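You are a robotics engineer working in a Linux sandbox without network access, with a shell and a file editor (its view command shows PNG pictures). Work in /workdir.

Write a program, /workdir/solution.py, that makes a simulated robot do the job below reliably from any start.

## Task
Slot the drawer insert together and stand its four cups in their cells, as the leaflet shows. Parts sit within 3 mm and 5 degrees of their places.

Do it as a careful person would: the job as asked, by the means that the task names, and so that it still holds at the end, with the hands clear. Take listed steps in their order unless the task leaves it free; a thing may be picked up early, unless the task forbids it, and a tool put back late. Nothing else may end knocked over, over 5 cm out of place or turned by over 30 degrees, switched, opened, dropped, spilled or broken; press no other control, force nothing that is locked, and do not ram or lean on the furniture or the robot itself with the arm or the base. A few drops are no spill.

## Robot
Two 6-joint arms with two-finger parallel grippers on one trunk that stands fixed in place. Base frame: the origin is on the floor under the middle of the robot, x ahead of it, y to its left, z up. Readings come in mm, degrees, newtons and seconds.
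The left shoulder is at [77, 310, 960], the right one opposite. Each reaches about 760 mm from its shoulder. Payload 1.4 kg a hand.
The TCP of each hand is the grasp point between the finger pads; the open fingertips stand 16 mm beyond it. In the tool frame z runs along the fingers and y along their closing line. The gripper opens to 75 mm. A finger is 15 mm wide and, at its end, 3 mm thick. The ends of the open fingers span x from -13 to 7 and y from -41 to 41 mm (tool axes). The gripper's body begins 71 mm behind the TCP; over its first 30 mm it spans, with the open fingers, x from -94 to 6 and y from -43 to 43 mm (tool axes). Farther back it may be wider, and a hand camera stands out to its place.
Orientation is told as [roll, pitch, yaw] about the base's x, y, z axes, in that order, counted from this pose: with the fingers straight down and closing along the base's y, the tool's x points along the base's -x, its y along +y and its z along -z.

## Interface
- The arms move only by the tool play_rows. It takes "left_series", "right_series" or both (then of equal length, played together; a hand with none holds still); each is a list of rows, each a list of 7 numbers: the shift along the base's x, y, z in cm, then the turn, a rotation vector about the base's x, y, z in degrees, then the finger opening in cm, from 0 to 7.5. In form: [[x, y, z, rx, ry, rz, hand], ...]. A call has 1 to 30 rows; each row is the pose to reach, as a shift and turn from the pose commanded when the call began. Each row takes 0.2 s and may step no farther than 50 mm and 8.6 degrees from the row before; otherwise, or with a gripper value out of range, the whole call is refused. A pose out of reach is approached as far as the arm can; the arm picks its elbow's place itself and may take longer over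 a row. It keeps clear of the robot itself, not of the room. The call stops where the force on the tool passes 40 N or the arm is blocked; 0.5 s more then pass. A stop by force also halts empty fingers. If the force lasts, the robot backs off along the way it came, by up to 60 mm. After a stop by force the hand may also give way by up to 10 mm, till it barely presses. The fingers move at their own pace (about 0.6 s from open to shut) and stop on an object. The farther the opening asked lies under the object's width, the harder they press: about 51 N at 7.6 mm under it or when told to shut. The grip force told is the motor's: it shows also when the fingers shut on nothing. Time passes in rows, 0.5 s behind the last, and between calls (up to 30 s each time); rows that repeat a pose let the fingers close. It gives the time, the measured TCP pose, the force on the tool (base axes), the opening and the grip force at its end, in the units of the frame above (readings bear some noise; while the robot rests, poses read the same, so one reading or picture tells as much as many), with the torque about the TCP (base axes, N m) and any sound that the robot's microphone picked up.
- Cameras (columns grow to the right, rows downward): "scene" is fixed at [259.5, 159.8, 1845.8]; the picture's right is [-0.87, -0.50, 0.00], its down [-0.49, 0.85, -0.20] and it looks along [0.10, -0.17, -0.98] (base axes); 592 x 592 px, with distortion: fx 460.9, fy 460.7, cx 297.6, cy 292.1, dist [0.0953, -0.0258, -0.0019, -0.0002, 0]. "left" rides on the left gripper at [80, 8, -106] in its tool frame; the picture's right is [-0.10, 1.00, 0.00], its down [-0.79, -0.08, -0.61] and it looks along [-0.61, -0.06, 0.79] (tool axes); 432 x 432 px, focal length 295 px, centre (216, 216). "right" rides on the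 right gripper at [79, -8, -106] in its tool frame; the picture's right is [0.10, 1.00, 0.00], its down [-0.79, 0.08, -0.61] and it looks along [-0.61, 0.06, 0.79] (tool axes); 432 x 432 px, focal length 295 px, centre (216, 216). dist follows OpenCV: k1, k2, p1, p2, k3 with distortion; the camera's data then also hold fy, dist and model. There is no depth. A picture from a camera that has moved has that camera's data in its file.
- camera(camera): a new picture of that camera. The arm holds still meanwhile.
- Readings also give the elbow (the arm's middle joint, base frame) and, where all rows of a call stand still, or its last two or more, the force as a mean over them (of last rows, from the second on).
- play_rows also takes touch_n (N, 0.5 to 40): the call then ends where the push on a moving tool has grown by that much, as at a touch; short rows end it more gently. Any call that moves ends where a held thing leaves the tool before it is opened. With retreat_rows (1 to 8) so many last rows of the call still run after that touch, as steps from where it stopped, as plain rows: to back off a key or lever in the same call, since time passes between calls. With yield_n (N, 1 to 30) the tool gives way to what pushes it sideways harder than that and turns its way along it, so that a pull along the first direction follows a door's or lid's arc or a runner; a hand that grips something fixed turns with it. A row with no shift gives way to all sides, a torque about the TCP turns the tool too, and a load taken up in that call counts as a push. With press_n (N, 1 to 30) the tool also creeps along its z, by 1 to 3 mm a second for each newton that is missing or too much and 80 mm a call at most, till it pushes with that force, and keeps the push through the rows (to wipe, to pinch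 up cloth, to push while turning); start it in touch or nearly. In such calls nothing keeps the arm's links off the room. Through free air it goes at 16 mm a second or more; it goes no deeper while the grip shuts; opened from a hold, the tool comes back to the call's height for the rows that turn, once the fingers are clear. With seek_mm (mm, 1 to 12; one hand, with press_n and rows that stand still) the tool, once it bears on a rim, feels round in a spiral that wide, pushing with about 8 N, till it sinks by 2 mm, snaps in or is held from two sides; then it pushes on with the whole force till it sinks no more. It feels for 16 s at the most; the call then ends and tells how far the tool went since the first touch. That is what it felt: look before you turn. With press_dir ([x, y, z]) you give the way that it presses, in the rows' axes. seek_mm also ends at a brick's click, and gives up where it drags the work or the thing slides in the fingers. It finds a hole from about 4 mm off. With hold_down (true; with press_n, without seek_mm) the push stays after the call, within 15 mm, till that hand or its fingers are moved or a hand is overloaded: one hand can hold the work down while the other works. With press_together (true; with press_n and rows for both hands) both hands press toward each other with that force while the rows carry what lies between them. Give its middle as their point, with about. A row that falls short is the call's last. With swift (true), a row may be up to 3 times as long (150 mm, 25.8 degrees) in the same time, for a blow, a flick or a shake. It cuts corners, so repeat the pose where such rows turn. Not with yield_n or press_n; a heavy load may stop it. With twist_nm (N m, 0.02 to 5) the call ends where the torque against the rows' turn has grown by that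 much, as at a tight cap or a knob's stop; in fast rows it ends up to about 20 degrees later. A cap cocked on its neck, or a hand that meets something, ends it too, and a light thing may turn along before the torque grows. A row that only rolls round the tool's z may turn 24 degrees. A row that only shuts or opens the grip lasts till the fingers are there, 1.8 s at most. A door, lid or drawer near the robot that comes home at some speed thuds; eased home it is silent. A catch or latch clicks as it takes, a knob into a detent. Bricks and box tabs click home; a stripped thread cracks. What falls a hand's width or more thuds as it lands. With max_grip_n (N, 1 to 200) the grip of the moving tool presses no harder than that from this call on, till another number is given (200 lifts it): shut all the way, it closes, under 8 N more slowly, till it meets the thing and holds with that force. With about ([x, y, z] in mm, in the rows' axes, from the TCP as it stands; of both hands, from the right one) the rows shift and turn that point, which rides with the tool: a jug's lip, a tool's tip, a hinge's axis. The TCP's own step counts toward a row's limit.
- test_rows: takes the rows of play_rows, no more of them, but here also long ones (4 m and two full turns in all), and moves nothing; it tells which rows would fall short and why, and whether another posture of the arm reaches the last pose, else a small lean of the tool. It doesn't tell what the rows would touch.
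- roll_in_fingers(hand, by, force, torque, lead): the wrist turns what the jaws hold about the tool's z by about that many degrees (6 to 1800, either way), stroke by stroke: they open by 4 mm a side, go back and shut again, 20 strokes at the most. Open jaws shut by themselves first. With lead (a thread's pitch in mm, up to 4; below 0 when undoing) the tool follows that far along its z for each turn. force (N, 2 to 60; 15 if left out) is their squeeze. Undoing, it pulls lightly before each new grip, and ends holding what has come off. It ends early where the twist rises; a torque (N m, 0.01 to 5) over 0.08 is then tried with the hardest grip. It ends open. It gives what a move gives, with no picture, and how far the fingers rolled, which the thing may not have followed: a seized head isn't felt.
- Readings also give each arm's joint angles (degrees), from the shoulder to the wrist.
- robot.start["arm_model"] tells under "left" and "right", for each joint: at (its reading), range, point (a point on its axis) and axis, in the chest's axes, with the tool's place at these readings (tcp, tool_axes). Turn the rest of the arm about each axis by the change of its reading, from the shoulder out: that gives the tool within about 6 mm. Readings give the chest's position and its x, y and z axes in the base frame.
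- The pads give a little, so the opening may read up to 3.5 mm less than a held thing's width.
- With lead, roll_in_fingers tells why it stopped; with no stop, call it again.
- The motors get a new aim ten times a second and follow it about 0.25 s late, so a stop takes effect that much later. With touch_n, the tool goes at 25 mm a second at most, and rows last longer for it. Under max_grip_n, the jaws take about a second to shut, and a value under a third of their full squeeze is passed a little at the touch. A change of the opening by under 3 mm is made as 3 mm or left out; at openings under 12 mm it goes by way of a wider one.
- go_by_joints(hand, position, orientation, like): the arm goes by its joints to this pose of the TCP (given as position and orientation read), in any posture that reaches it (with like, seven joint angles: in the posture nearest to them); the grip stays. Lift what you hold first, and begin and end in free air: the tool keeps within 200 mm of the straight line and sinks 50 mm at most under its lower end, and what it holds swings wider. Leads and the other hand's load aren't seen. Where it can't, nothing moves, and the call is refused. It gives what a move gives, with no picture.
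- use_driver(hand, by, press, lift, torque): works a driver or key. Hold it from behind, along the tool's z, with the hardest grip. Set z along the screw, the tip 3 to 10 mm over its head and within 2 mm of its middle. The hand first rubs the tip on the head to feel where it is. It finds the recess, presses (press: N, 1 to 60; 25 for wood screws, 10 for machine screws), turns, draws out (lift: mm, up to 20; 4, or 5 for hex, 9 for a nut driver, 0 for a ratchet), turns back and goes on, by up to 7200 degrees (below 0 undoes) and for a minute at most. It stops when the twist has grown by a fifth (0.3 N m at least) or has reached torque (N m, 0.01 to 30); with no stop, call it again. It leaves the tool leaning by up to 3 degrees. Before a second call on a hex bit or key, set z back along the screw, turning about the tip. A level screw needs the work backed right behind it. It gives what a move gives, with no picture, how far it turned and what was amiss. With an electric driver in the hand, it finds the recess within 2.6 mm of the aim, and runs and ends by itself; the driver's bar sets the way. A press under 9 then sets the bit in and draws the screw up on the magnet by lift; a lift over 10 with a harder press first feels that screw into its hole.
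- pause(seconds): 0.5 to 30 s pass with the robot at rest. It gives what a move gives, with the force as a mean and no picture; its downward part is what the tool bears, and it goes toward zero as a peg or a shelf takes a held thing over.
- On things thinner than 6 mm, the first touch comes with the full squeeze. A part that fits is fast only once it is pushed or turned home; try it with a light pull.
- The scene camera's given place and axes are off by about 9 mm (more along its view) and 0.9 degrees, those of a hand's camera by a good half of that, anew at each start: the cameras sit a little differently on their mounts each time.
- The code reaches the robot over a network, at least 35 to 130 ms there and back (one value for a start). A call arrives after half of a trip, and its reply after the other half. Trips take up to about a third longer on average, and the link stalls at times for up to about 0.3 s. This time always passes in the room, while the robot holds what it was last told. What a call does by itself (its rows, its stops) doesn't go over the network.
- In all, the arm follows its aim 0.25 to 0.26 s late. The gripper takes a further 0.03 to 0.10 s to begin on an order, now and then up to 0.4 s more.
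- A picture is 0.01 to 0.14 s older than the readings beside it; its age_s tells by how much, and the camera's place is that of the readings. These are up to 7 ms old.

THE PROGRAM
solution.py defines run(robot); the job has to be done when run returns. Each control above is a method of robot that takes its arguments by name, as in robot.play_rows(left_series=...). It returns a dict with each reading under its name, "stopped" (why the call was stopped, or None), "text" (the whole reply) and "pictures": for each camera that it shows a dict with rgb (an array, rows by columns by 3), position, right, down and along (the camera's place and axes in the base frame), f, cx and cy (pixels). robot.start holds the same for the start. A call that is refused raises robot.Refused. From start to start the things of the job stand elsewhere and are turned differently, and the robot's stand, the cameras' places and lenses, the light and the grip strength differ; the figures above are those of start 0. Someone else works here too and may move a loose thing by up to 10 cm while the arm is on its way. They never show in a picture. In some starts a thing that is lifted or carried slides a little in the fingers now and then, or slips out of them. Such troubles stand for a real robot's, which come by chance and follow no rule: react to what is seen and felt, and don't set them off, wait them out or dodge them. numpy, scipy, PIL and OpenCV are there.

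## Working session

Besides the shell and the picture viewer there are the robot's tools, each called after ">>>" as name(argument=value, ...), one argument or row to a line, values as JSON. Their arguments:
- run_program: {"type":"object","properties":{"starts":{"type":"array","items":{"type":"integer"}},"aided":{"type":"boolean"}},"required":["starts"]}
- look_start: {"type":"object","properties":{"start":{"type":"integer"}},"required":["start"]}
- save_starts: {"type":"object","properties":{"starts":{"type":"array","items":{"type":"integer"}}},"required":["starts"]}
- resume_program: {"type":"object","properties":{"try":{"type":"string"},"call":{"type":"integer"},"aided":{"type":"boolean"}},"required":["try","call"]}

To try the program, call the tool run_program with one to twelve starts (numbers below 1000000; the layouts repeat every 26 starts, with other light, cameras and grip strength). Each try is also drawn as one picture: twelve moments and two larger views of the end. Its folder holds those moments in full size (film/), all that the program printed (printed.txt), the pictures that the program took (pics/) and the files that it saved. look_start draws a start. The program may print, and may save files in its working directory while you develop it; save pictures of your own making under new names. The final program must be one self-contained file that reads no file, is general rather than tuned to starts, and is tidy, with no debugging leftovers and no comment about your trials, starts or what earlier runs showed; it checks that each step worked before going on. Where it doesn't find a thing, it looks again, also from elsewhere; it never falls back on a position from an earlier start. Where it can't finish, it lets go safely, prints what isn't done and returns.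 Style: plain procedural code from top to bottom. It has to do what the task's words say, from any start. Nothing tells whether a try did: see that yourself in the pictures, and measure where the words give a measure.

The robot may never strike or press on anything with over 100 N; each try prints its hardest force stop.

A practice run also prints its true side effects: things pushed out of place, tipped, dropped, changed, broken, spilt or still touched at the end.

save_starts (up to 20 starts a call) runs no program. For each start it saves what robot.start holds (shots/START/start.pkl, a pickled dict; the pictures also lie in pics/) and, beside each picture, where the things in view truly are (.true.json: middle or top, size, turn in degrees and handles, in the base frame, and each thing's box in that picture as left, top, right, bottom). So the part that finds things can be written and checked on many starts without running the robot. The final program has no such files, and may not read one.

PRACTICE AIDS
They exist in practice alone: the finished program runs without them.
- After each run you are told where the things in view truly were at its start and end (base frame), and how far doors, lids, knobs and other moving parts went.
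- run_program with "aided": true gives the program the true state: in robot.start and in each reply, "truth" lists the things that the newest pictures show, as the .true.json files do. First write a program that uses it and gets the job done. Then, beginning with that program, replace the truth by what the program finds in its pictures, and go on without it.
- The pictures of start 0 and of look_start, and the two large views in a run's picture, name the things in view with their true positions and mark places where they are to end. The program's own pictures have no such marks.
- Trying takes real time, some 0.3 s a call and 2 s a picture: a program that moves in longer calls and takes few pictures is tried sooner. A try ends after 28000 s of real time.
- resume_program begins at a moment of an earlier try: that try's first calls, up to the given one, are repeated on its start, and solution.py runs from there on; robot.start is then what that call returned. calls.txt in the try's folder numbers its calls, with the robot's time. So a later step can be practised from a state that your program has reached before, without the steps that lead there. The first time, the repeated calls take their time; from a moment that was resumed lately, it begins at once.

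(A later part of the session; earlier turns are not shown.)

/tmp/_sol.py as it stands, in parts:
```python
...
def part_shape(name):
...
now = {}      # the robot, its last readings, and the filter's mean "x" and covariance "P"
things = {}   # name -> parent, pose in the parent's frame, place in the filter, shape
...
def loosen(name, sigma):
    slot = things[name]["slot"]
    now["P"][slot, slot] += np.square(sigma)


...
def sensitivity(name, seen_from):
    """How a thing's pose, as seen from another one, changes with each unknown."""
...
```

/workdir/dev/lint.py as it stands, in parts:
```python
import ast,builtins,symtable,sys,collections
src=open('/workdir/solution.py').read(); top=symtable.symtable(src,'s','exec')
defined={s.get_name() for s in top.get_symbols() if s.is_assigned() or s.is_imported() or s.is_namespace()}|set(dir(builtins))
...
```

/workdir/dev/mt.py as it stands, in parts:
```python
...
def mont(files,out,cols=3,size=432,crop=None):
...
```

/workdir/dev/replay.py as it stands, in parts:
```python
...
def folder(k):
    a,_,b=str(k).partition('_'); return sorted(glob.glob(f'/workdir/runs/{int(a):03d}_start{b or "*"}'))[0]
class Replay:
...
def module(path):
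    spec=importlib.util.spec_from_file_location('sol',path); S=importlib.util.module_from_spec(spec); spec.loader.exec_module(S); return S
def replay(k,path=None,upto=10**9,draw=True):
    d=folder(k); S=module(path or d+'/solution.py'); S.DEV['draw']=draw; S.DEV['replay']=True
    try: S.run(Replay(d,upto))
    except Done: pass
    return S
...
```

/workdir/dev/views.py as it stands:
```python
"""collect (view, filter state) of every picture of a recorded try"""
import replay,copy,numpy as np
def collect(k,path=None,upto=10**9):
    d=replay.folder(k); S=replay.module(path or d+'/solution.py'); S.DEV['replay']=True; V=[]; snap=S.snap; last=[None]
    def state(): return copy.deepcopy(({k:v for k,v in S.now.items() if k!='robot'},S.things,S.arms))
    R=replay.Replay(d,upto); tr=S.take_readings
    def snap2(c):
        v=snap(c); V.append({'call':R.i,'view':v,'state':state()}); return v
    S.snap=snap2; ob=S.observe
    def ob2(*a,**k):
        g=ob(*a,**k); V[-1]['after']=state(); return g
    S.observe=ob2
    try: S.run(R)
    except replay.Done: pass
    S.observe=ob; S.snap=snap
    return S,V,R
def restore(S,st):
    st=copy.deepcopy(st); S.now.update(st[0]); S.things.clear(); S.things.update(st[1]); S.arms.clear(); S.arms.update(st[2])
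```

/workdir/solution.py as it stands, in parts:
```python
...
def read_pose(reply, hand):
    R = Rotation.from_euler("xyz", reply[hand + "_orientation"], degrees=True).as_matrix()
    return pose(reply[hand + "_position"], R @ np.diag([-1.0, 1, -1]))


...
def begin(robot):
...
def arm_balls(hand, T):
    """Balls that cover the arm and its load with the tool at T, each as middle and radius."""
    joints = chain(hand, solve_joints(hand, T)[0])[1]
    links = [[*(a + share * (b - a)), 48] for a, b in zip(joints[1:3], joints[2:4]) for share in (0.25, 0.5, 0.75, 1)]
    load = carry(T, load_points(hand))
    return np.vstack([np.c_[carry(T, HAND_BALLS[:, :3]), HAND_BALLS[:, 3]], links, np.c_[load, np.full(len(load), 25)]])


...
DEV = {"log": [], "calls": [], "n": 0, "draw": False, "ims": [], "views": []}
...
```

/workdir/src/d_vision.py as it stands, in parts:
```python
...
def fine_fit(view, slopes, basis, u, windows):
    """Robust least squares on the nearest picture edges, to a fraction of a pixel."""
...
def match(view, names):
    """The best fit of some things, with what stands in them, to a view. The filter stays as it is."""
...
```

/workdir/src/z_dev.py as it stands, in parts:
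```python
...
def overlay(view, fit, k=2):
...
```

>>> run_program(
  starts=[0,37],
)

```text
start 0: the program ran to its end; ended at 490 s after 314 calls; force stops 0; side effects: insert long2 is still touched; picture: runs/010_start0/film.png
truly, at the start (base frame, mm): insert frame middle [520.0, 0.0, 768.0], turned -91.0 degrees; short divider middle [525.0, 279.0, 765.0], turned 0.0 degrees; short divider middle [525.0, 211.0, 765.0], turned 0.0 degrees; long divider middle [525.0, 313.0, 765.0], turned 0.0 degrees; long divider middle [525.0, 245.0, 765.0], turned 0.0 degrees; long divider middle [525.0, 177.0, 765.0], turned 0.0 degrees; walnut rest bar middle [525.0, -160.0, 757.0], turned 0.0 degrees; teal insert cup middle [720.0, -299.0, 773.0], turned -161.0 degrees; white insert cup middle [365.0, -224.0, 773.0], turned 28.0 degrees; white insert cup middle [454.0, -305.0, 773.0], turned -87.0 degrees; teal insert cup middle [371.0, -310.0, 773.0], turned -159.0 degrees; brown mailer left front ear middle [397.0, -478.0, 741.0], turned to -0.0 degrees (shut 90.0, open 0.0); brown mailer front wall middle [396.0, -600.0, 741.0], turned to 0.0 degrees (shut 90.0, open 0.0); brown mailer left outer wall middle [490.0, -469.0, 741.0], turned to 0.0 degrees (shut 90.0, open 0.0); brown mailer left wall top middle [490.0, -433.0, 741.0], turned to 0.0 degrees (shut 90.0, open 0.0); brown mailer left inner wall middle [490.0, -398.0, 741.0], turned to 0.0 degrees (shut 90.0, open 0.0)
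truly, at the end (base frame, mm): insert frame middle [439.0, 14.0, 768.0], turned -90.0 degrees; short divider middle [454.0, 14.0, 771.0], turned -90.0 degrees; short divider middle [517.0, 15.0, 771.0], turned -90.0 degrees; long divider middle [525.0, 313.0, 765.0], turned 0.0 degrees; long divider middle [525.0, 245.0, 765.0], turned 0.0 degrees; long divider middle [378.0, 34.0, 967.0], turned 1.0 degrees; walnut rest bar middle [525.0, -160.0, 757.0], turned 0.0 degrees; teal insert cup middle [720.0, -299.0, 773.0], turned -161.0 degrees; white insert cup middle [365.0, -224.0, 773.0], turned 28.0 degrees; white insert cup middle [454.0, -305.0, 773.0], turned -87.0 degrees; teal insert cup middle [371.0, -310.0, 773.0], turned -159.0 degrees; brown mailer left front ear middle [397.0, -478.0, 741.0], turned to -0.0 degrees (shut 90.0, open 0.0); brown mailer front wall middle [396.0, -600.0, 741.0], turned to 0.0 degrees (shut 90.0, open 0.0); brown mailer left wall top middle [490.0, -433.0, 741.0], turned to 0.0 degrees (shut 90.0, open 0.0); brown mailer left outer wall middle [490.0, -469.0, 741.0], turned to 0.0 degrees (shut 90.0, open 0.0); brown mailer left inner wall middle [490.0, -398.0, 741.0], turned to 0.0 degrees (shut 90.0, open 0.0)
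truly, parts that move: brown mailer left front ear turns from 90 (shut) to 0 (open) degrees: -0 at the start, -0 to -0 on the way, -0 at the end; brown mailer front wall turns from 90 (shut) to 0 (open) degrees: 0 at the start, 0 to 0 on the way, 0 at the end; brown mailer left outer wall turns from 90 (shut) to 0 (open) degrees: 0 at the start, 0 to 0 on the way, 0 at the end; brown mailer left wall top turns from 90 (shut) to 0 (open) degrees: 0 at the start, 0 to 0 on the way, 0 at the end; brown mailer left inner wall turns from 90 (shut) to 0 (open) degrees: 0 at the start, 0 to 0 on the way, 0 at the end; brown mailer left back ear turns from 90 (shut) to 0 (open) degrees: 0 at the start, 0 to 0 on the way, 0 at the end; brown mailer left lid wing turns from 90 (shut) to 0 (open) degrees: 0 at the start, 0 to 0 on the way, 0 at the end
Not finished: the long 1 does not go into its place. Not in place: long 1, long 2, long 3, bar, teal cup 1, teal cup 2, white cup 1, white cup 2.

start 37: the program ran to its end; ended at 844 s after 527 calls; force stops 0; side effects: insert cup0 is still touched; picture: runs/010_start37/film.png
truly, at the start (base frame, mm): insert frame middle [539.0, -50.0, 768.0], turned 87.0 degrees; short divider middle [525.0, 229.0, 765.0], turned 0.0 degrees; short divider middle [525.0, 161.0, 765.0], turned 0.0 degrees; long divider middle [525.0, 263.0, 765.0], turned 0.0 degrees; long divider middle [525.0, 195.0, 765.0], turned 0.0 degrees; long divider middle [525.0, 127.0, 765.0], turned 0.0 degrees; walnut rest bar middle [525.0, -210.0, 757.0], turned 0.0 degrees; teal insert cup middle [385.0, -343.0, 773.0], turned -105.0 degrees; white insert cup middle [362.0, -242.0, 773.0], turned -4.0 degrees; white insert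 cup middle [766.0, -288.0, 773.0], turned 163.0 degrees; teal insert cup middle [582.0, -298.0, 773.0], turned -94.0 degrees; brown mailer left front ear middle [397.0, -528.0, 741.0], turned to -0.0 degrees (shut 90.0, open 0.0); brown mailer front wall middle [396.0, -650.0, 741.0], turned to 0.0 degrees (shut 90.0, open 0.0); brown mailer left wall top middle [490.0, -483.0, 741.0], turned to 0.0 degrees (shut 90.0, open 0.0); brown mailer left outer wall middle [490.0, -519.0, 741.0], turned to 0.0 degrees (shut 90.0, open 0.0); brown mailer left inner wall middle [490.0, -448.0, 741.0], turned to 0.0 degrees (shut 90.0, open 0.0)
truly, at the end (base frame, mm): insert frame middle [441.0, -48.0, 768.0], turned 88.0 degrees; short divider middle [425.0, -48.0, 771.0], turned -92.0 degrees; short divider middle [362.0, -45.0, 771.0], turned -92.0 degrees; long divider middle [438.0, -108.0, 771.0], turned 178.0 degrees; long divider middle [440.0, -48.0, 771.0], turned 178.0 degrees; long divider middle [442.0, 13.0, 771.0], turned 178.0 degrees; walnut rest bar middle [510.0, -50.0, 789.0], turned 88.0 degrees; teal insert cup middle [271.0, -444.0, 966.0], turned -91.0 degrees; white insert cup middle [392.0, -75.0, 779.0], turned -1.0 degrees; white insert cup middle [766.0, -288.0, 773.0], turned 163.0 degrees; teal insert cup middle [582.0, -298.0, 773.0], turned -94.0 degrees; brown mailer left front ear middle [397.0, -528.0, 741.0], turned to -0.0 degrees (shut 90.0, open 0.0); brown mailer left inner wall middle [490.0, -448.0, 741.0], turned to 0.0 degrees (shut 90.0, open 0.0); brown mailer left wall top middle [490.0, -483.0, 741.0], turned to 0.0 degrees (shut 90.0, open 0.0); brown mailer left outer wall middle [490.0, -519.0, 741.0], turned to 0.0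 degrees (shut 90.0, open 0.0); brown mailer front wall middle [396.0, -650.0, 741.0], turned to 0.0 degrees (shut 90.0, open 0.0)
truly, parts that move: brown mailer left front ear turns from 90 (shut) to 0 (open) degrees: -0 at the start, -0 to -0 on the way, -0 at the end; brown mailer front wall turns from 90 (shut) to 0 (open) degrees: 0 at the start, 0 to 0 on the way, 0 at the end; brown mailer left wall top turns from 90 (shut) to 0 (open) degrees: 0 at the start, 0 to 0 on the way, 0 at the end; brown mailer left outer wall turns from 90 (shut) to 0 (open) degrees: 0 at the start, 0 to 0 on the way, 0 at the end; brown mailer left inner wall turns from 90 (shut) to 0 (open) degrees: 0 at the start, 0 to 0 on the way, 0 at the end; brown mailer left back ear turns from 90 (shut) to 0 (open) degrees: 0 at the start, 0 to 0 on the way, 0 at the end; brown mailer right front ear turns from 90 (shut) to 0 (open) degrees: -0 at the start, -0 to -0 on the way, -0 at the end
Not finished: the teal cup 1 does not go into its place. Not in place: teal cup 1, teal cup 2, white cup 2.
```

```bash
cd /workdir && awk '/fit_board long 1/{f=1} f' runs/010_start0/log.txt | head -48 | cut -c1-130; echo ......; awk '/stand_cup/{f=1} f' runs/010_start37/log.txt | head -90 | cut -c1-130
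```

```text
[110 176s] ===== fit_board long 1
[112 182s]   fit left u1.1 rack:82/100 long1:56/72
[114 184s]   fit left u1.8 rack:69/82 long1:58/77
[119 194s]    grip long 1 [-0.25  0.01 -0.53  0.14 -0.25 -0.1 ] gap 5.20 51.50
[120 197s]    parks right -77.32
[122 205s]    view right 90 50 351.00
[124 209s]   fit right u2.0 frame:162/217 long1:44/64
[125 209s]   fit left u2.1 frame:154/204 long1:11/18
[129 215s]   fit right u1.5 frame:156/214 long1:46/68
[130 215s]   fit left u0.9 frame:155/202 long1:13/19
[130 215s]    hover [-3.    2.96 25.36  0.91  1.56 -0.01] True
[134 222s]   fit right u0.6 frame:170/232 long1:44/65
[135 222s]   fit left u0.9 frame:156/204 long1:12/19
[135 222s]    hover [-6.34  6.59 30.27  2.29  2.73 -0.09] True
[139 230s]   fit right u1.1 frame:169/224 long1:47/67
[140 230s]   fit left u1.0 frame:155/204 long1:13/19
[140 230s]    hover [-5.83  5.63 28.97  2.34  2.8  -0.08] True
[144 238s]   fit right u1.1 frame:168/229 long1:49/68
[145 238s]   fit left u0.5 frame:157/204 long1:13/19
[145 238s]    hover [-6.69  5.71 27.7   2.39  2.9  -0.03] True
[149 246s]   fit right u1.4 frame:156/230 long1:26/70
[149 246s]   MISSED ['long 1']
[149 246s]   fit right u1.3 frame:164/227 long1:52/74
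[149 246s]   FOUND AGAIN
[150 246s]   fit left u1.1 frame:157/202 long1:12/19
[150 246s]    hover [-9.62  5.83 22.49  2.41  7.5   0.  ] True
[152 252s]   fit right u0.9 frame:157/215 long1:48/69
[152 252s]    step 50 [-4.21  2.83 36.88  0.96  2.98  0.07] F [ 4.  -6.2 -0.7]
[152 252s]    NOT IN
[154 257s]    view right 95 50 351.00
[156 259s]   fit right u0.8 frame:177/230 long1:41/53
[157 259s]   fit left u1.6 frame:183/229 long1:13/20
[161 268s]   fit right u1.0 frame:148/195 long1:46/68
[162 268s]   fit left u1.3 frame:154/206 long1:13/19
[162 268s]    hover [-5.72  8.77 24.99  2.45  3.5   0.04] True
[166 276s]   fit right u0.7 frame:148/191 long1:49/68
[167 276s]   fit left u0.7 frame:154/201 long1:14/19
[167 276s]    hover [-7.41  7.49 24.36  2.23  3.49  0.17] True
[171 284s]   fit right u0.9 frame:150/194 long1:48/66
[172 284s]   fit left u1.0 frame:155/202 long1:13/20
[172 284s]    hover [-7.3   6.49 27.48  2.4   3.34 -0.12] True
[176 292s]   fit right u1.0 frame:148/192 long1:49/69
[177 292s]   fit left u0.7 frame:156/202 long1:13/18
[177 292s]    hover [-7.61  6.6  25.11  2.37  3.37 -0.18] True
[181 299s]   fit right u1.0 frame:147/192 long1:49/67
[182 299s]   fit left u0.9 frame:153/202 long1:14/19
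[182 299s]    hover [-8.2   6.6  25.01  2.42  3.43 -0.23] True
[184 304s]   fit right u0.8 frame:153/195 long1:51/72
......
[341 560s] ===== stand_cup
[341 560s] ===== white cup 1 [ 361.3  -242.27] [-46.5  -30.25]
[341 560s]    view right 10.85 35 250
[343 564s]   fit right u1.4 tealcup1:49/60 whitecup1:38/54
[343 564s]    plan 1 0.6 0.6 ('right', np.int64(3), np.int64(2), np.int64(20)) None
[345 567s]   fit right u1.3 whitecup1:35/49
[347 569s]   fit right u1.8 whitecup1:42/55
[354 582s]    grip white cup 1 [-0.09 -0.43 -0.38  0.2   0.22 -0.02] gap 51.20 25.50
[356 584s]   fit right u1.8 whitecup1:25/36
[356 584s]    parks left -28.23
[358 592s]    view left -60 60 332.95
[360 596s]   fit left u0.9 frame:361/444 whitecup1:16/20
[361 596s]   fit right u2.7 frame:174/236 whitecup1:20/36
[365 602s]   fit left u0.6 frame:326/407 whitecup1:18/21
[366 602s]   fit right u2.5 frame:190/245 whitecup1:20/36
[366 602s]    hover [-0.6  -0.78 -0.14 -0.29  0.06 -0.14] True
[370 607s]   fit left u0.7 frame:324/405 whitecup1:19/21
[371 607s]   fit right u2.5 frame:188/246 whitecup1:21/36
[371 607s]    hover [-0.44 -0.11 -1.11 -0.15 -0.06 -0.03] True
[373 610s]   fit left u0.6 frame:324/403 whitecup1:12/14
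[373 610s]    step 40 [ 0.41  0.98  1.38  0.16 -0.37  0.14] F [-0.9  1.6  2.7]
[375 613s]   fit left u1.2 frame:320/397 whitecup1:10/12
[375 613s]    step 18 [-2.86 -0.98 -0.19 -0.4   0.27  0.16] F [-1.9  0.   1.2]
[377 616s]   fit left u0.4 frame:305/381 whitecup1:7/9
[377 616s]    step -2 [-1.04  1.14  1.59 -0.07  0.12  0.17] F [-0.9  0.4  3.2]
[381 622s]   fit left u1.0 frame:353/434 whitecup1:37/42
[381 622s]    SEAT white cup 1 [-0.09  0.12 -0.45 -0.14 -0.01  0.01] True
[381 622s] ===== stand_cup
[381 622s] ===== teal cup 1 [ 386.2  -344.19] [-46.5   90.75]
[381 622s]    view right -7.71 35 250
[383 626s]   fit right u0.9 tealcup1:48/55
[383 626s]    plan 1 0.7 0.7 ('right', np.int64(3), np.int64(3), np.int64(20)) None
[385 629s]   fit right u0.8 tealcup1:38/49
[387 631s]   fit right u1.4 tealcup1:42/55
[395 644s]    grip teal cup 1 [-0.43  0.28  0.07 -0.07 -0.12 -0.02] gap 51.50 21.10
[397 647s]   fit right u0.9 tealcup1:28/37
[397 647s]    parks left -37.96
[399 657s]    view left -60 60 332.95
[401 661s]   fit left u2.3 frame:340/404 tealcup1:21/24
[402 661s]   fit right u2.4 frame:93/121 tealcup1:18/35
[406 667s]   fit left u0.8 frame:277/333 tealcup1:19/25
[407 667s]   fit right u0.9 frame:90/120 tealcup1:18/35
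[407 667s]    hover [-0.35 -0.14 -1.66  0.04  0.63 -0.2 ] True
[411 672s]   fit left u1.4 frame:275/330 tealcup1:20/25
[412 672s]   fit right u2.2 frame:87/117 tealcup1:18/33
[412 672s]    hover [ 1.01  2.48 -2.25  0.6   0.85  0.52] True
[416 677s]   fit left u0.8 frame:276/331 tealcup1:20/25
[417 677s]   fit right u1.4 frame:92/121 tealcup1:21/33
[417 677s]    hover [-1.13  0.04 -2.    0.18  0.2   0.13] True
[419 680s]   fit left u1.2 frame:254/310 tealcup1:9/15
[419 680s]    step 40 [ 5.27  3.92  5.    0.5  -1.17 -0.15] F [1.8 1.6 7.6]
[421 684s]   fit left u0.8 frame:243/291 tealcup1:3/19
[421 684s]   MISSED ['teal cup 1']
[421 684s]   fit left u1.5 frame:244/292 tealcup1:6/12
[421 684s]   fit left u0.6 frame:241/288
[421 684s]    step 18 [17.35 -0.02 17.8  -0.57 -3.88  0.32] F [-0.9  2.4  8.3]
[421 684s]    NOT IN
[423 689s]    view left -80 60 332.95
[425 692s]   fit left u3.0 frame:336/405 tealcup1:18/30
[426 692s]   fit right u2.4 frame:75/106 tealcup1:5/31
[426 692s]   MISSED ['teal cup 1']
[426 692s]   fit right u2.9 frame:74/100 tealcup1:13/34
[426 692s]   fit right u2.4 frame:75/106
[430 699s]   fit left u1.2 frame:280/341 tealcup1:13/30
[430 699s]   MISSED ['teal cup 1']
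[430 699s]   fit left u2.0 frame:283/345 tealcup1:20/28
[430 699s]   FOUND AGAIN
[431 699s]   fit right u2.6 frame:73/102 tealcup1:5/31
[431 699s]   MISSED ['teal cup 1']
[431 699s]   fit right u3.9 frame:73/101 tealcup1:12/33
[431 699s]   fit right u2.5 frame:73/102
[431 699s]    hover [-3.13 -2.85 15.05 -0.2  -8.64 -0.18] True
[434 705s]   fit left u2.9 frame:251/308 tealcup1:11/25
[434 705s]   MISSED ['teal cup 1']
[434 705s]   fit left u2.5 frame:260/318 tealcup1:14/24
[434 705s]   FOUND AGAIN
[435 705s]   fit right u3.1 frame:74/101 tealcup1:10/27
[435 705s]   MISSED ['teal cup 1']
[435 705s]   fit right u3.0 frame:73/101 tealcup1:13/34
[435 705s]   fit right u2.2 frame:74/107
[435 705s]    hover [ -1.07   0.26 -15.05   0.31  11.87   0.17] True
[439 713s]   fit left u2.2 frame:278/341 tealcup1:17/30
[440 713s]   fit right u2.8 frame:75/100 tealcup1:4/30
[440 713s]   MISSED ['teal cup 1']
[440 713s]   fit right u3.0 frame:75/98 tealcup1:14/34
[440 713s]   fit right u2.7 frame:76/100
[440 713s]    hover [-0.78 -2.07  5.07  0.24  0.06  0.53] True
[444 719s]   fit left u1.1 frame:271/338 tealcup1:12/30
[444 719s]   MISSED ['teal cup 1']
[444 719s]   fit left u0.8 frame:271/338 tealcup1:18/30
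```

```bash
cd /workdir/dev && python3 - <<'E'
import replay,mt,numpy as np
R=replay.Replay(replay.folder('10_0'))
for i in (123,126,127,128,131,132):
    n,k,r=R.calls[i-1]; print(i,n,r['text'][:420].replace('\n',' | ')); print('   ',r['left_joint angles'],r['right_joint angles'],r['right_position'])
R2=replay.Replay(replay.folder('10_37'))
mt.mont([R.files[129],R.files[130],R2.files[416],R2.files[417],R2.files[419],R2.files[421],R2.files[425],R2.files[426]],'/workdir/pics/m.png',4,400)
E
```

```text
123 play_rows time_s: 209.3 | left_position: [402.2, -55.4, 889.4] | left_orientation: [-2.7, -29.4, 1.7] | left_ft_force: [-4.0, 7.4, -0.7] | left_moment: [-0.06, 0.05, -0.05] | left_finger_gap: 5.2 | left_gripper_force: 51.1 | left_joint angles: [49.4, 38.3, 0.0, 75.2, 44.9, 110.5, 46.4] | left_elbow: [179.1, 161.2, 1166.8] | right_position: [432.4, -201.4, 965.3] | right_orientation: [2.2, -25.9, 89.0] | right_ft_force: [-7.5, -1.1, -1.1] | right_mome
    [49.4, 38.3, 0.0, 75.2, 44.9, 110.5, 46.4] [9.8, 24.2, 0.0, 77.9, 75.1, 64.2, -79.1] [432.4, -201.4, 965.3]
126 play_rows time_s: 211.6 | left_position: [398.7, -53.9, 869.5] | left_orientation: [-2.5, -29.9, 1.6] | left_ft_force: [3.3, -3.2, 0.9] | left_moment: [0.01, 0.11, -0.04] | left_finger_gap: 5.2 | left_gripper_force: 50.5 | left_joint angles: [49.8, 38.3, 0.0, 79.9, 40.1, 111.2, 46.7] | left_elbow: [179.1, 160.1, 1166.9] | left hand out of reach, approached as far as the arm can: row 3 (row 3: the arm would meet the other arm; short by 19.0 mm a
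    [49.8, 38.3, 0.0, 79.9, 40.1, 111.2, 46.7] [9.9, 24.3, 0.0, 77.9, 75.1, 64.1, -79.3] [432.7, -201.0, 965.4]
127 play_rows time_s: 213.7 | left_position: [398.6, -58.4, 877.6] | left_orientation: [-3.7, -31.6, 1.8] | left_ft_force: [4.6, -5.0, -1.1] | left_mean force: [5.57, -6.63, -0.34] | left_moment: [-0.03, 0.11, 0.02] | left_finger_gap: 5.2 | left_gripper_force: 50.8 | left_joint angles: [50.4, 37.0, 0.0, 80.8, 38.7, 112.0, 46.6] | left_elbow: [173.8, 161.9, 1170.9] | right_position: [432.8, -200.9, 965.4] | right_orientation: [2.1, -26.0, 89.3] | right_ft
    [50.4, 37.0, 0.0, 80.8, 38.7, 112.0, 46.6] [9.9, 24.3, 0.0, 77.8, 75.1, 64.1, -79.3] [432.8, -200.9, 965.4]
128 play_rows time_s: 215.1 | left_position: [397.1, -57.2, 881.7] | left_orientation: [-2.8, -31.0, 1.2] | left_ft_force: [0.9, 0.8, 0.6] | left_moment: [-0.03, 0.08, -0.01] | left_finger_gap: 5.2 | left_gripper_force: 50.8 | left_joint angles: [50.4, 37.1, 0.0, 79.4, 40.9, 111.9, 46.4] | left_elbow: [173.8, 161.9, 1170.9] | left hand out of reach, approached as far as the arm can: row 4 (row 4: the arm would meet the other arm; short by 7.0 mm an
    [50.4, 37.1, 0.0, 79.4, 40.9, 111.9, 46.4] [9.9, 24.3, 0.0, 77.8, 75.1, 64.1, -79.3] [432.8, -200.6, 965.3]
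131 play_rows time_s: 217.3 | left_position: [396.1, -56.1, 886.1] | left_orientation: [-2.3, -30.6, 0.9] | left_ft_force: [0.8, -1.3, 0.9] | left_moment: [0.05, 0.08, 0.01] | left_finger_gap: 5.2 | left_gripper_force: 51.3 | left_joint angles: [50.4, 37.1, 0.0, 78.2, 42.6, 111.9, 46.4] | left_elbow: [173.8, 161.9, 1170.9] | left hand out of reach, approached as far as the arm can: row 4 (row 4: the arm would meet the other arm; short by 6.0 mm and
    [50.4, 37.1, 0.0, 78.2, 42.6, 111.9, 46.4] [9.9, 24.3, 0.0, 77.8, 75.1, 64.1, -79.3] [433.0, -200.5, 965.4]
132 play_rows time_s: 219.2 | left_position: [394.7, -54.4, 889.6] | left_orientation: [-1.5, -30.0, 0.5] | left_ft_force: [1.9, -1.0, 0.9] | left_moment: [0.03, 0.06, 0.03] | left_finger_gap: 5.2 | left_gripper_force: 51.3 | left_joint angles: [50.4, 37.2, 0.0, 77.0, 44.6, 111.8, 46.4] | left_elbow: [173.9, 161.0, 1169.9] | left hand out of reach, approached as far as the arm can: row 6 (row 6: the arm would meet the other arm; short by 5.0 mm and
    [50.4, 37.2, 0.0, 77.0, 44.6, 111.8, 46.4] [9.9, 24.3, 0.0, 77.8, 75.1, 64.1, -79.3] [433.1, -200.4, 965.4]
```

View /workdir/pics/m.png

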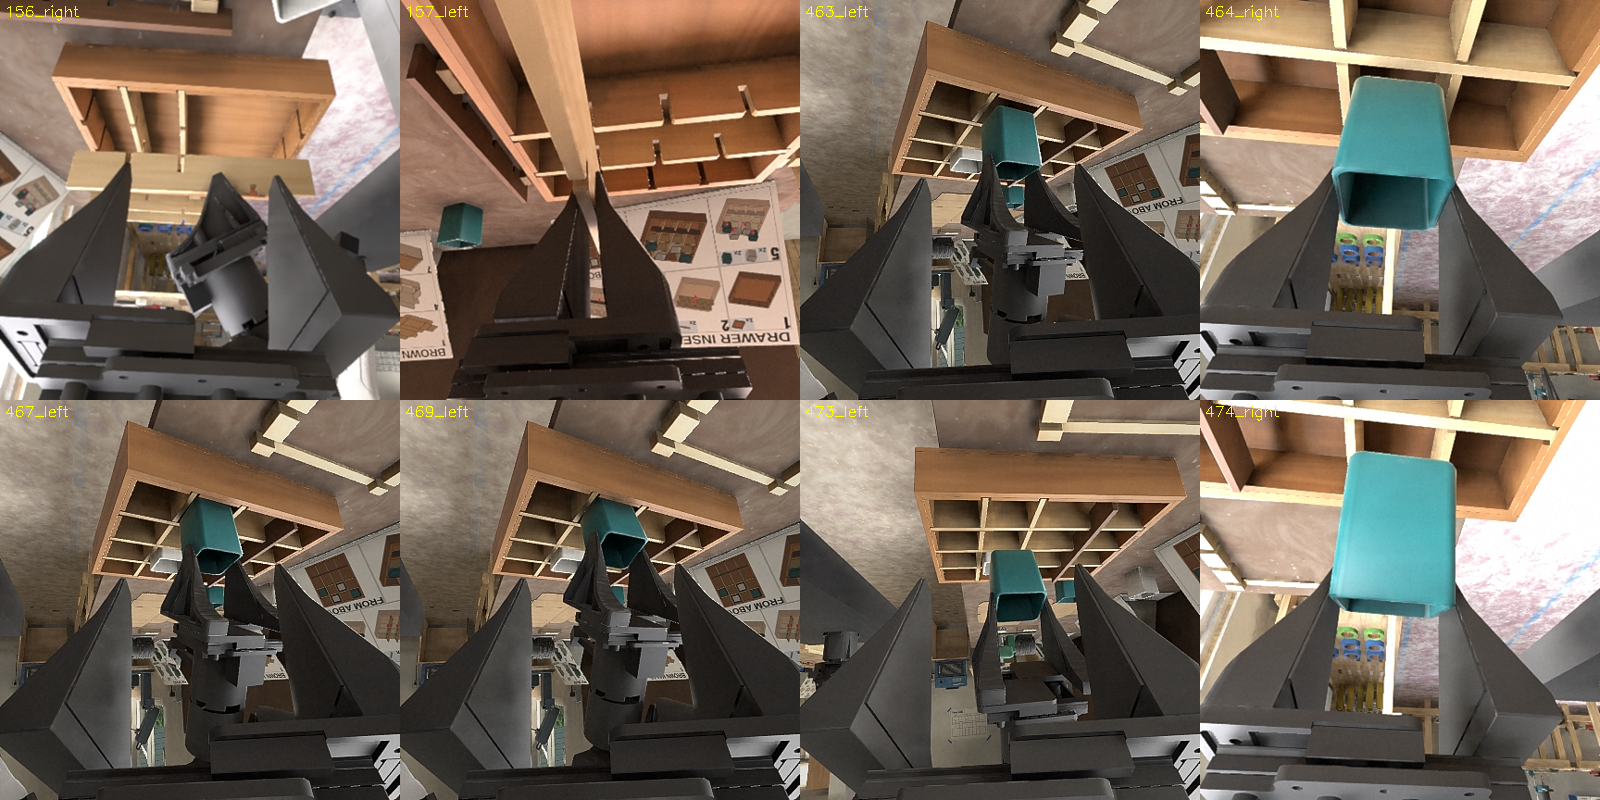

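```bash
cd /workdir/dev && python3 - <<'E'
import replay,mt,numpy as np,glob,cv2
for k in('10_0','10_37','8_0'):
    R=replay.Replay(replay.folder(k)); S=replay.module('/workdir/solution.py'); S.begin(R); out=[]
    for i,(n,kw,r) in enumerate(R.calls,1):
        if n!='play_rows': continue
        B={h:S.arm_balls(h,S.read_pose(r,h)) for h in S.HANDS}; D=np.linalg.norm(B['left'][:,None,:3]-B['right'][:,:3],axis=2)-B['left'][:,3:]-B['right'][:,3]
        out.append((round(D.min()),i,*map(int,np.unravel_index(D.argmin(),D.shape)),'MEET' if 'would meet' in r['text'] else ''))
    print(k,'meet',[o[:4] for o in out if o[-1]][:12]); print('  free',sorted(o[:4] for o in out if not o[-1])[:30:2])
R=replay.Replay(replay.folder('10_0')); print(R.calls[125][2]['text'][300:900])
S=replay.replay('10_37',None,420); ims=[cv2.imdecode(j,1) for i,c,n,g,j in S.DEV['ims'] if i in(356,371,397,417)]
mt.mont([im[100:600,200:700] for im in ims],'/workdir/pics/m.png',4,500)
E
```

```text
10_0 meet [(40, 123, 2, 2), (51, 126, 2, 2), (43, 128, 2, 2), (42, 131, 2, 2), (40, 132, 2, 2), (35, 195, 2, 2), (33, 215, 2, 2)]
  free [(20, 153, 2, 2), (24, 187, 2, 2), (28, 83, 2, 2), (29, 42, 2, 2), (29, 155, 2, 2), (32, 191, 2, 2), (33, 218, 1, 2), (34, 196, 2, 2), (34, 205, 2, 2), (34, 210, 2, 2), (35, 202, 2, 2), (35, 212, 2, 2), (35, 231, 2, 2), (36, 109, 2, 2), (39, 57, 12, 2)]
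10_37 meet []
  free [(2, 137, 2, 2), (2, 139, 2, 2), (2, 141, 2, 2), (3, 204, 2, 2), (4, 202, 2, 2), (5, 201, 2, 2), (5, 265, 2, 2), (6, 135, 2, 2), (6, 263, 2, 2), (7, 132, 2, 2), (7, 134, 2, 2), (9, 196, 2, 2), (10, 199, 2, 2), (10, 257, 2, 2), (11, 262, 2, 2)]
8_0 meet []
  free [(37, 35, 2, 2), (38, 77, 2, 2), (39, 47, 12, 2), (40, 39, 12, 2), (40, 41, 12, 2), (40, 46, 12, 2), (41, 64, 2, 1), (42, 63, 2, 1), (43, 54, 12, 2), (43, 144, 2, 2), (44, 80, 2, 1), (44, 85, 2, 1), (44, 185, 2, 2), (45, 158, 2, 2), (45, 227, 2, 2)]
 hand out of reach, approached as far as the arm can: row 3 (row 3: the arm would meet the other arm; short by 19.0 mm and 1.0 degrees)
right_position: [432.7, -201.0, 965.4]
right_orientation: [2.2, -25.9, 89.2]
right_ft_force: [-7.1, -2.0, -1.8]
right_moment: [-0.01, 0.07, -0.03]
right_finger_gap: 75.0
right_gripper_force: 0.1
right_joint angles: [9.9, 24.3, 0.0, 77.9, 75.1, 64.1, -79.3]
right_elbow: [187.0, -278.1, 1201.1]
left joints allow a turn about the tool's z of: [0.0, -70.0]
chest position: [-0.1, 0.0, 959.9]
chest axes: [[1.0, 0.0, 0.0], [0.0, 1.0, 0.0], [0.0, 0.0, 1.0]]
```

View /workdir/pics/m.png

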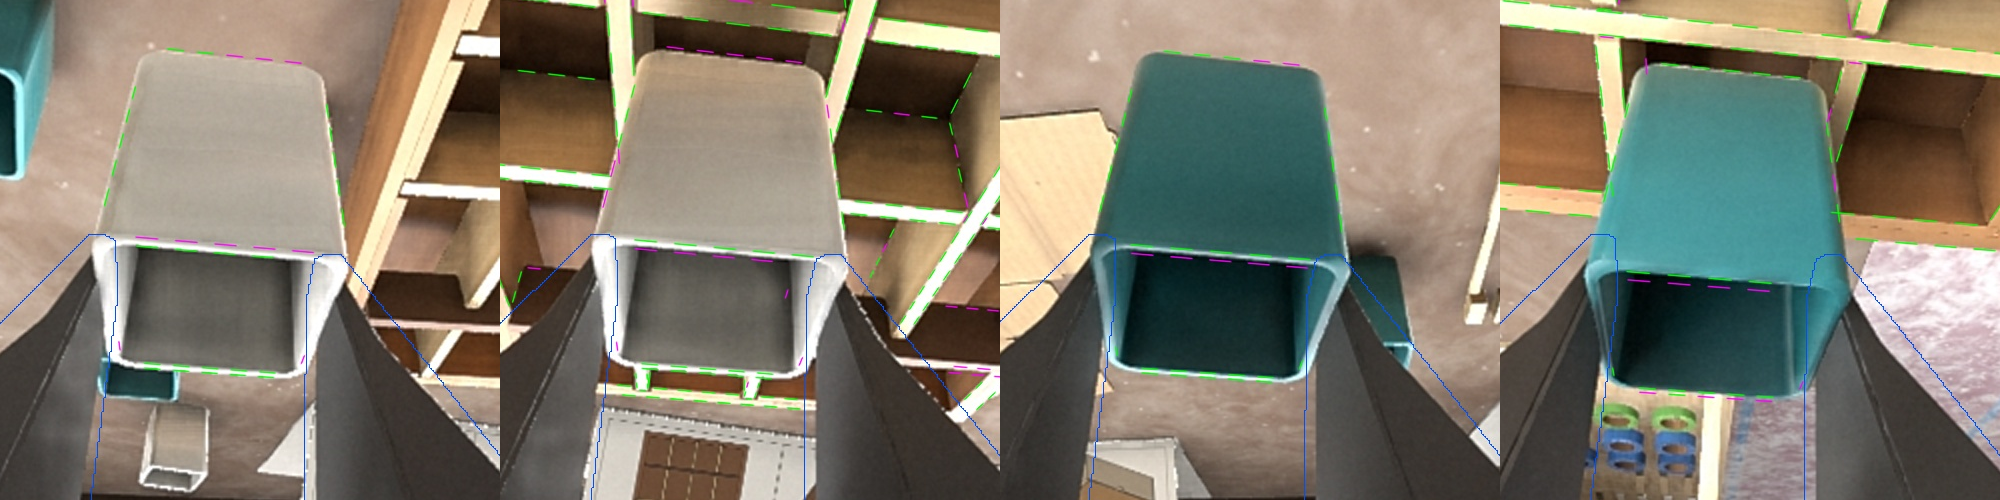

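```bash
cd /workdir/dev && cat > m3.py <<'E'
import views,mt,cv2,numpy as np,copy
from numpy.linalg import norm
S,V,R=views.collect('10_37',None,420); D=[]
for v in V:
    if v['call']<343 or v['view']['camera']!='right camera': continue
    views.restore(S,v['after']); name='white cup 1' if v['call']<382 else 'teal cup 1'
    held=S.things[name]['parent']=='right'; S.loosen(name,[3,.3,3,.3,4,.5] if held else [2,2,0,0,0,2])
    f=S.match(v['view'],[name])
    if f: D.append((v,copy.deepcopy(({k:x for k,x in S.now.items() if k!='robot'},S.things,S.arms)),f,name))
print(len(D))
def score(p,ims=None):
    S.CUP_RIM,S.CUP_MOUTH,S.CUP_FOOT,S.CUP_ROUND,S.CUP_H=p; tot=[]
    for v,st,f,name in D:
        views.restore(S,st); S.things[name]['shape']=S.part_shape(name); H=S.sensitivity(name,v['view']['camera'])
        g=S.fine_fit(v['view'],{name:H@f['basis']},f['basis'],f['u'],(4,3,2,1.5)); tot.append(g['score'])
        if ims is not None: ims.append(cv2.getRectSubPix(S.overlay(v['view'],g,4),(900,900),tuple(map(float,g['edges']['pixels'].mean(0)*4)))); print(v['call'],round(g['share'],2),end=' | ')
    return np.mean(tot)
p=[25.9,23.3,24,4.8,66]
for it in range(3):
  for j,st in enumerate((.25,.25,.4,.7,.3)):
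    c=[(score([x+d*st*(i==j) for i,x in enumerate(p)]),d) for d in(-2,-1,0,1,2)]; p[j]+=max(c)[1]*st
  print(np.round(p,2),round(max(c)[0],1))
ims=[];score(p,ims); mt.mont([ims[i] for i in(2,3,9,10,13,14)if i<len(ims)],'/workdir/pics/m.png',3,600)
E
python3 m3.py
```

```text
15
[25.9 23.3 24.   4.8 66. ] 18.0
[25.9 23.3 24.   4.8 66. ] 18.0
[25.9 23.3 24.   4.8 66. ] 18.0
343 0.7 | 345 0.74 | 347 0.77 | 356 0.71 | 361 0.63 | 366 0.72 | 371 0.64 | 383 0.88 | 385 0.78 | 387 0.77 | 397 0.75 | 402 0.69 | 407 0.66 | 412 0.65 | 417 0.69 | 
```

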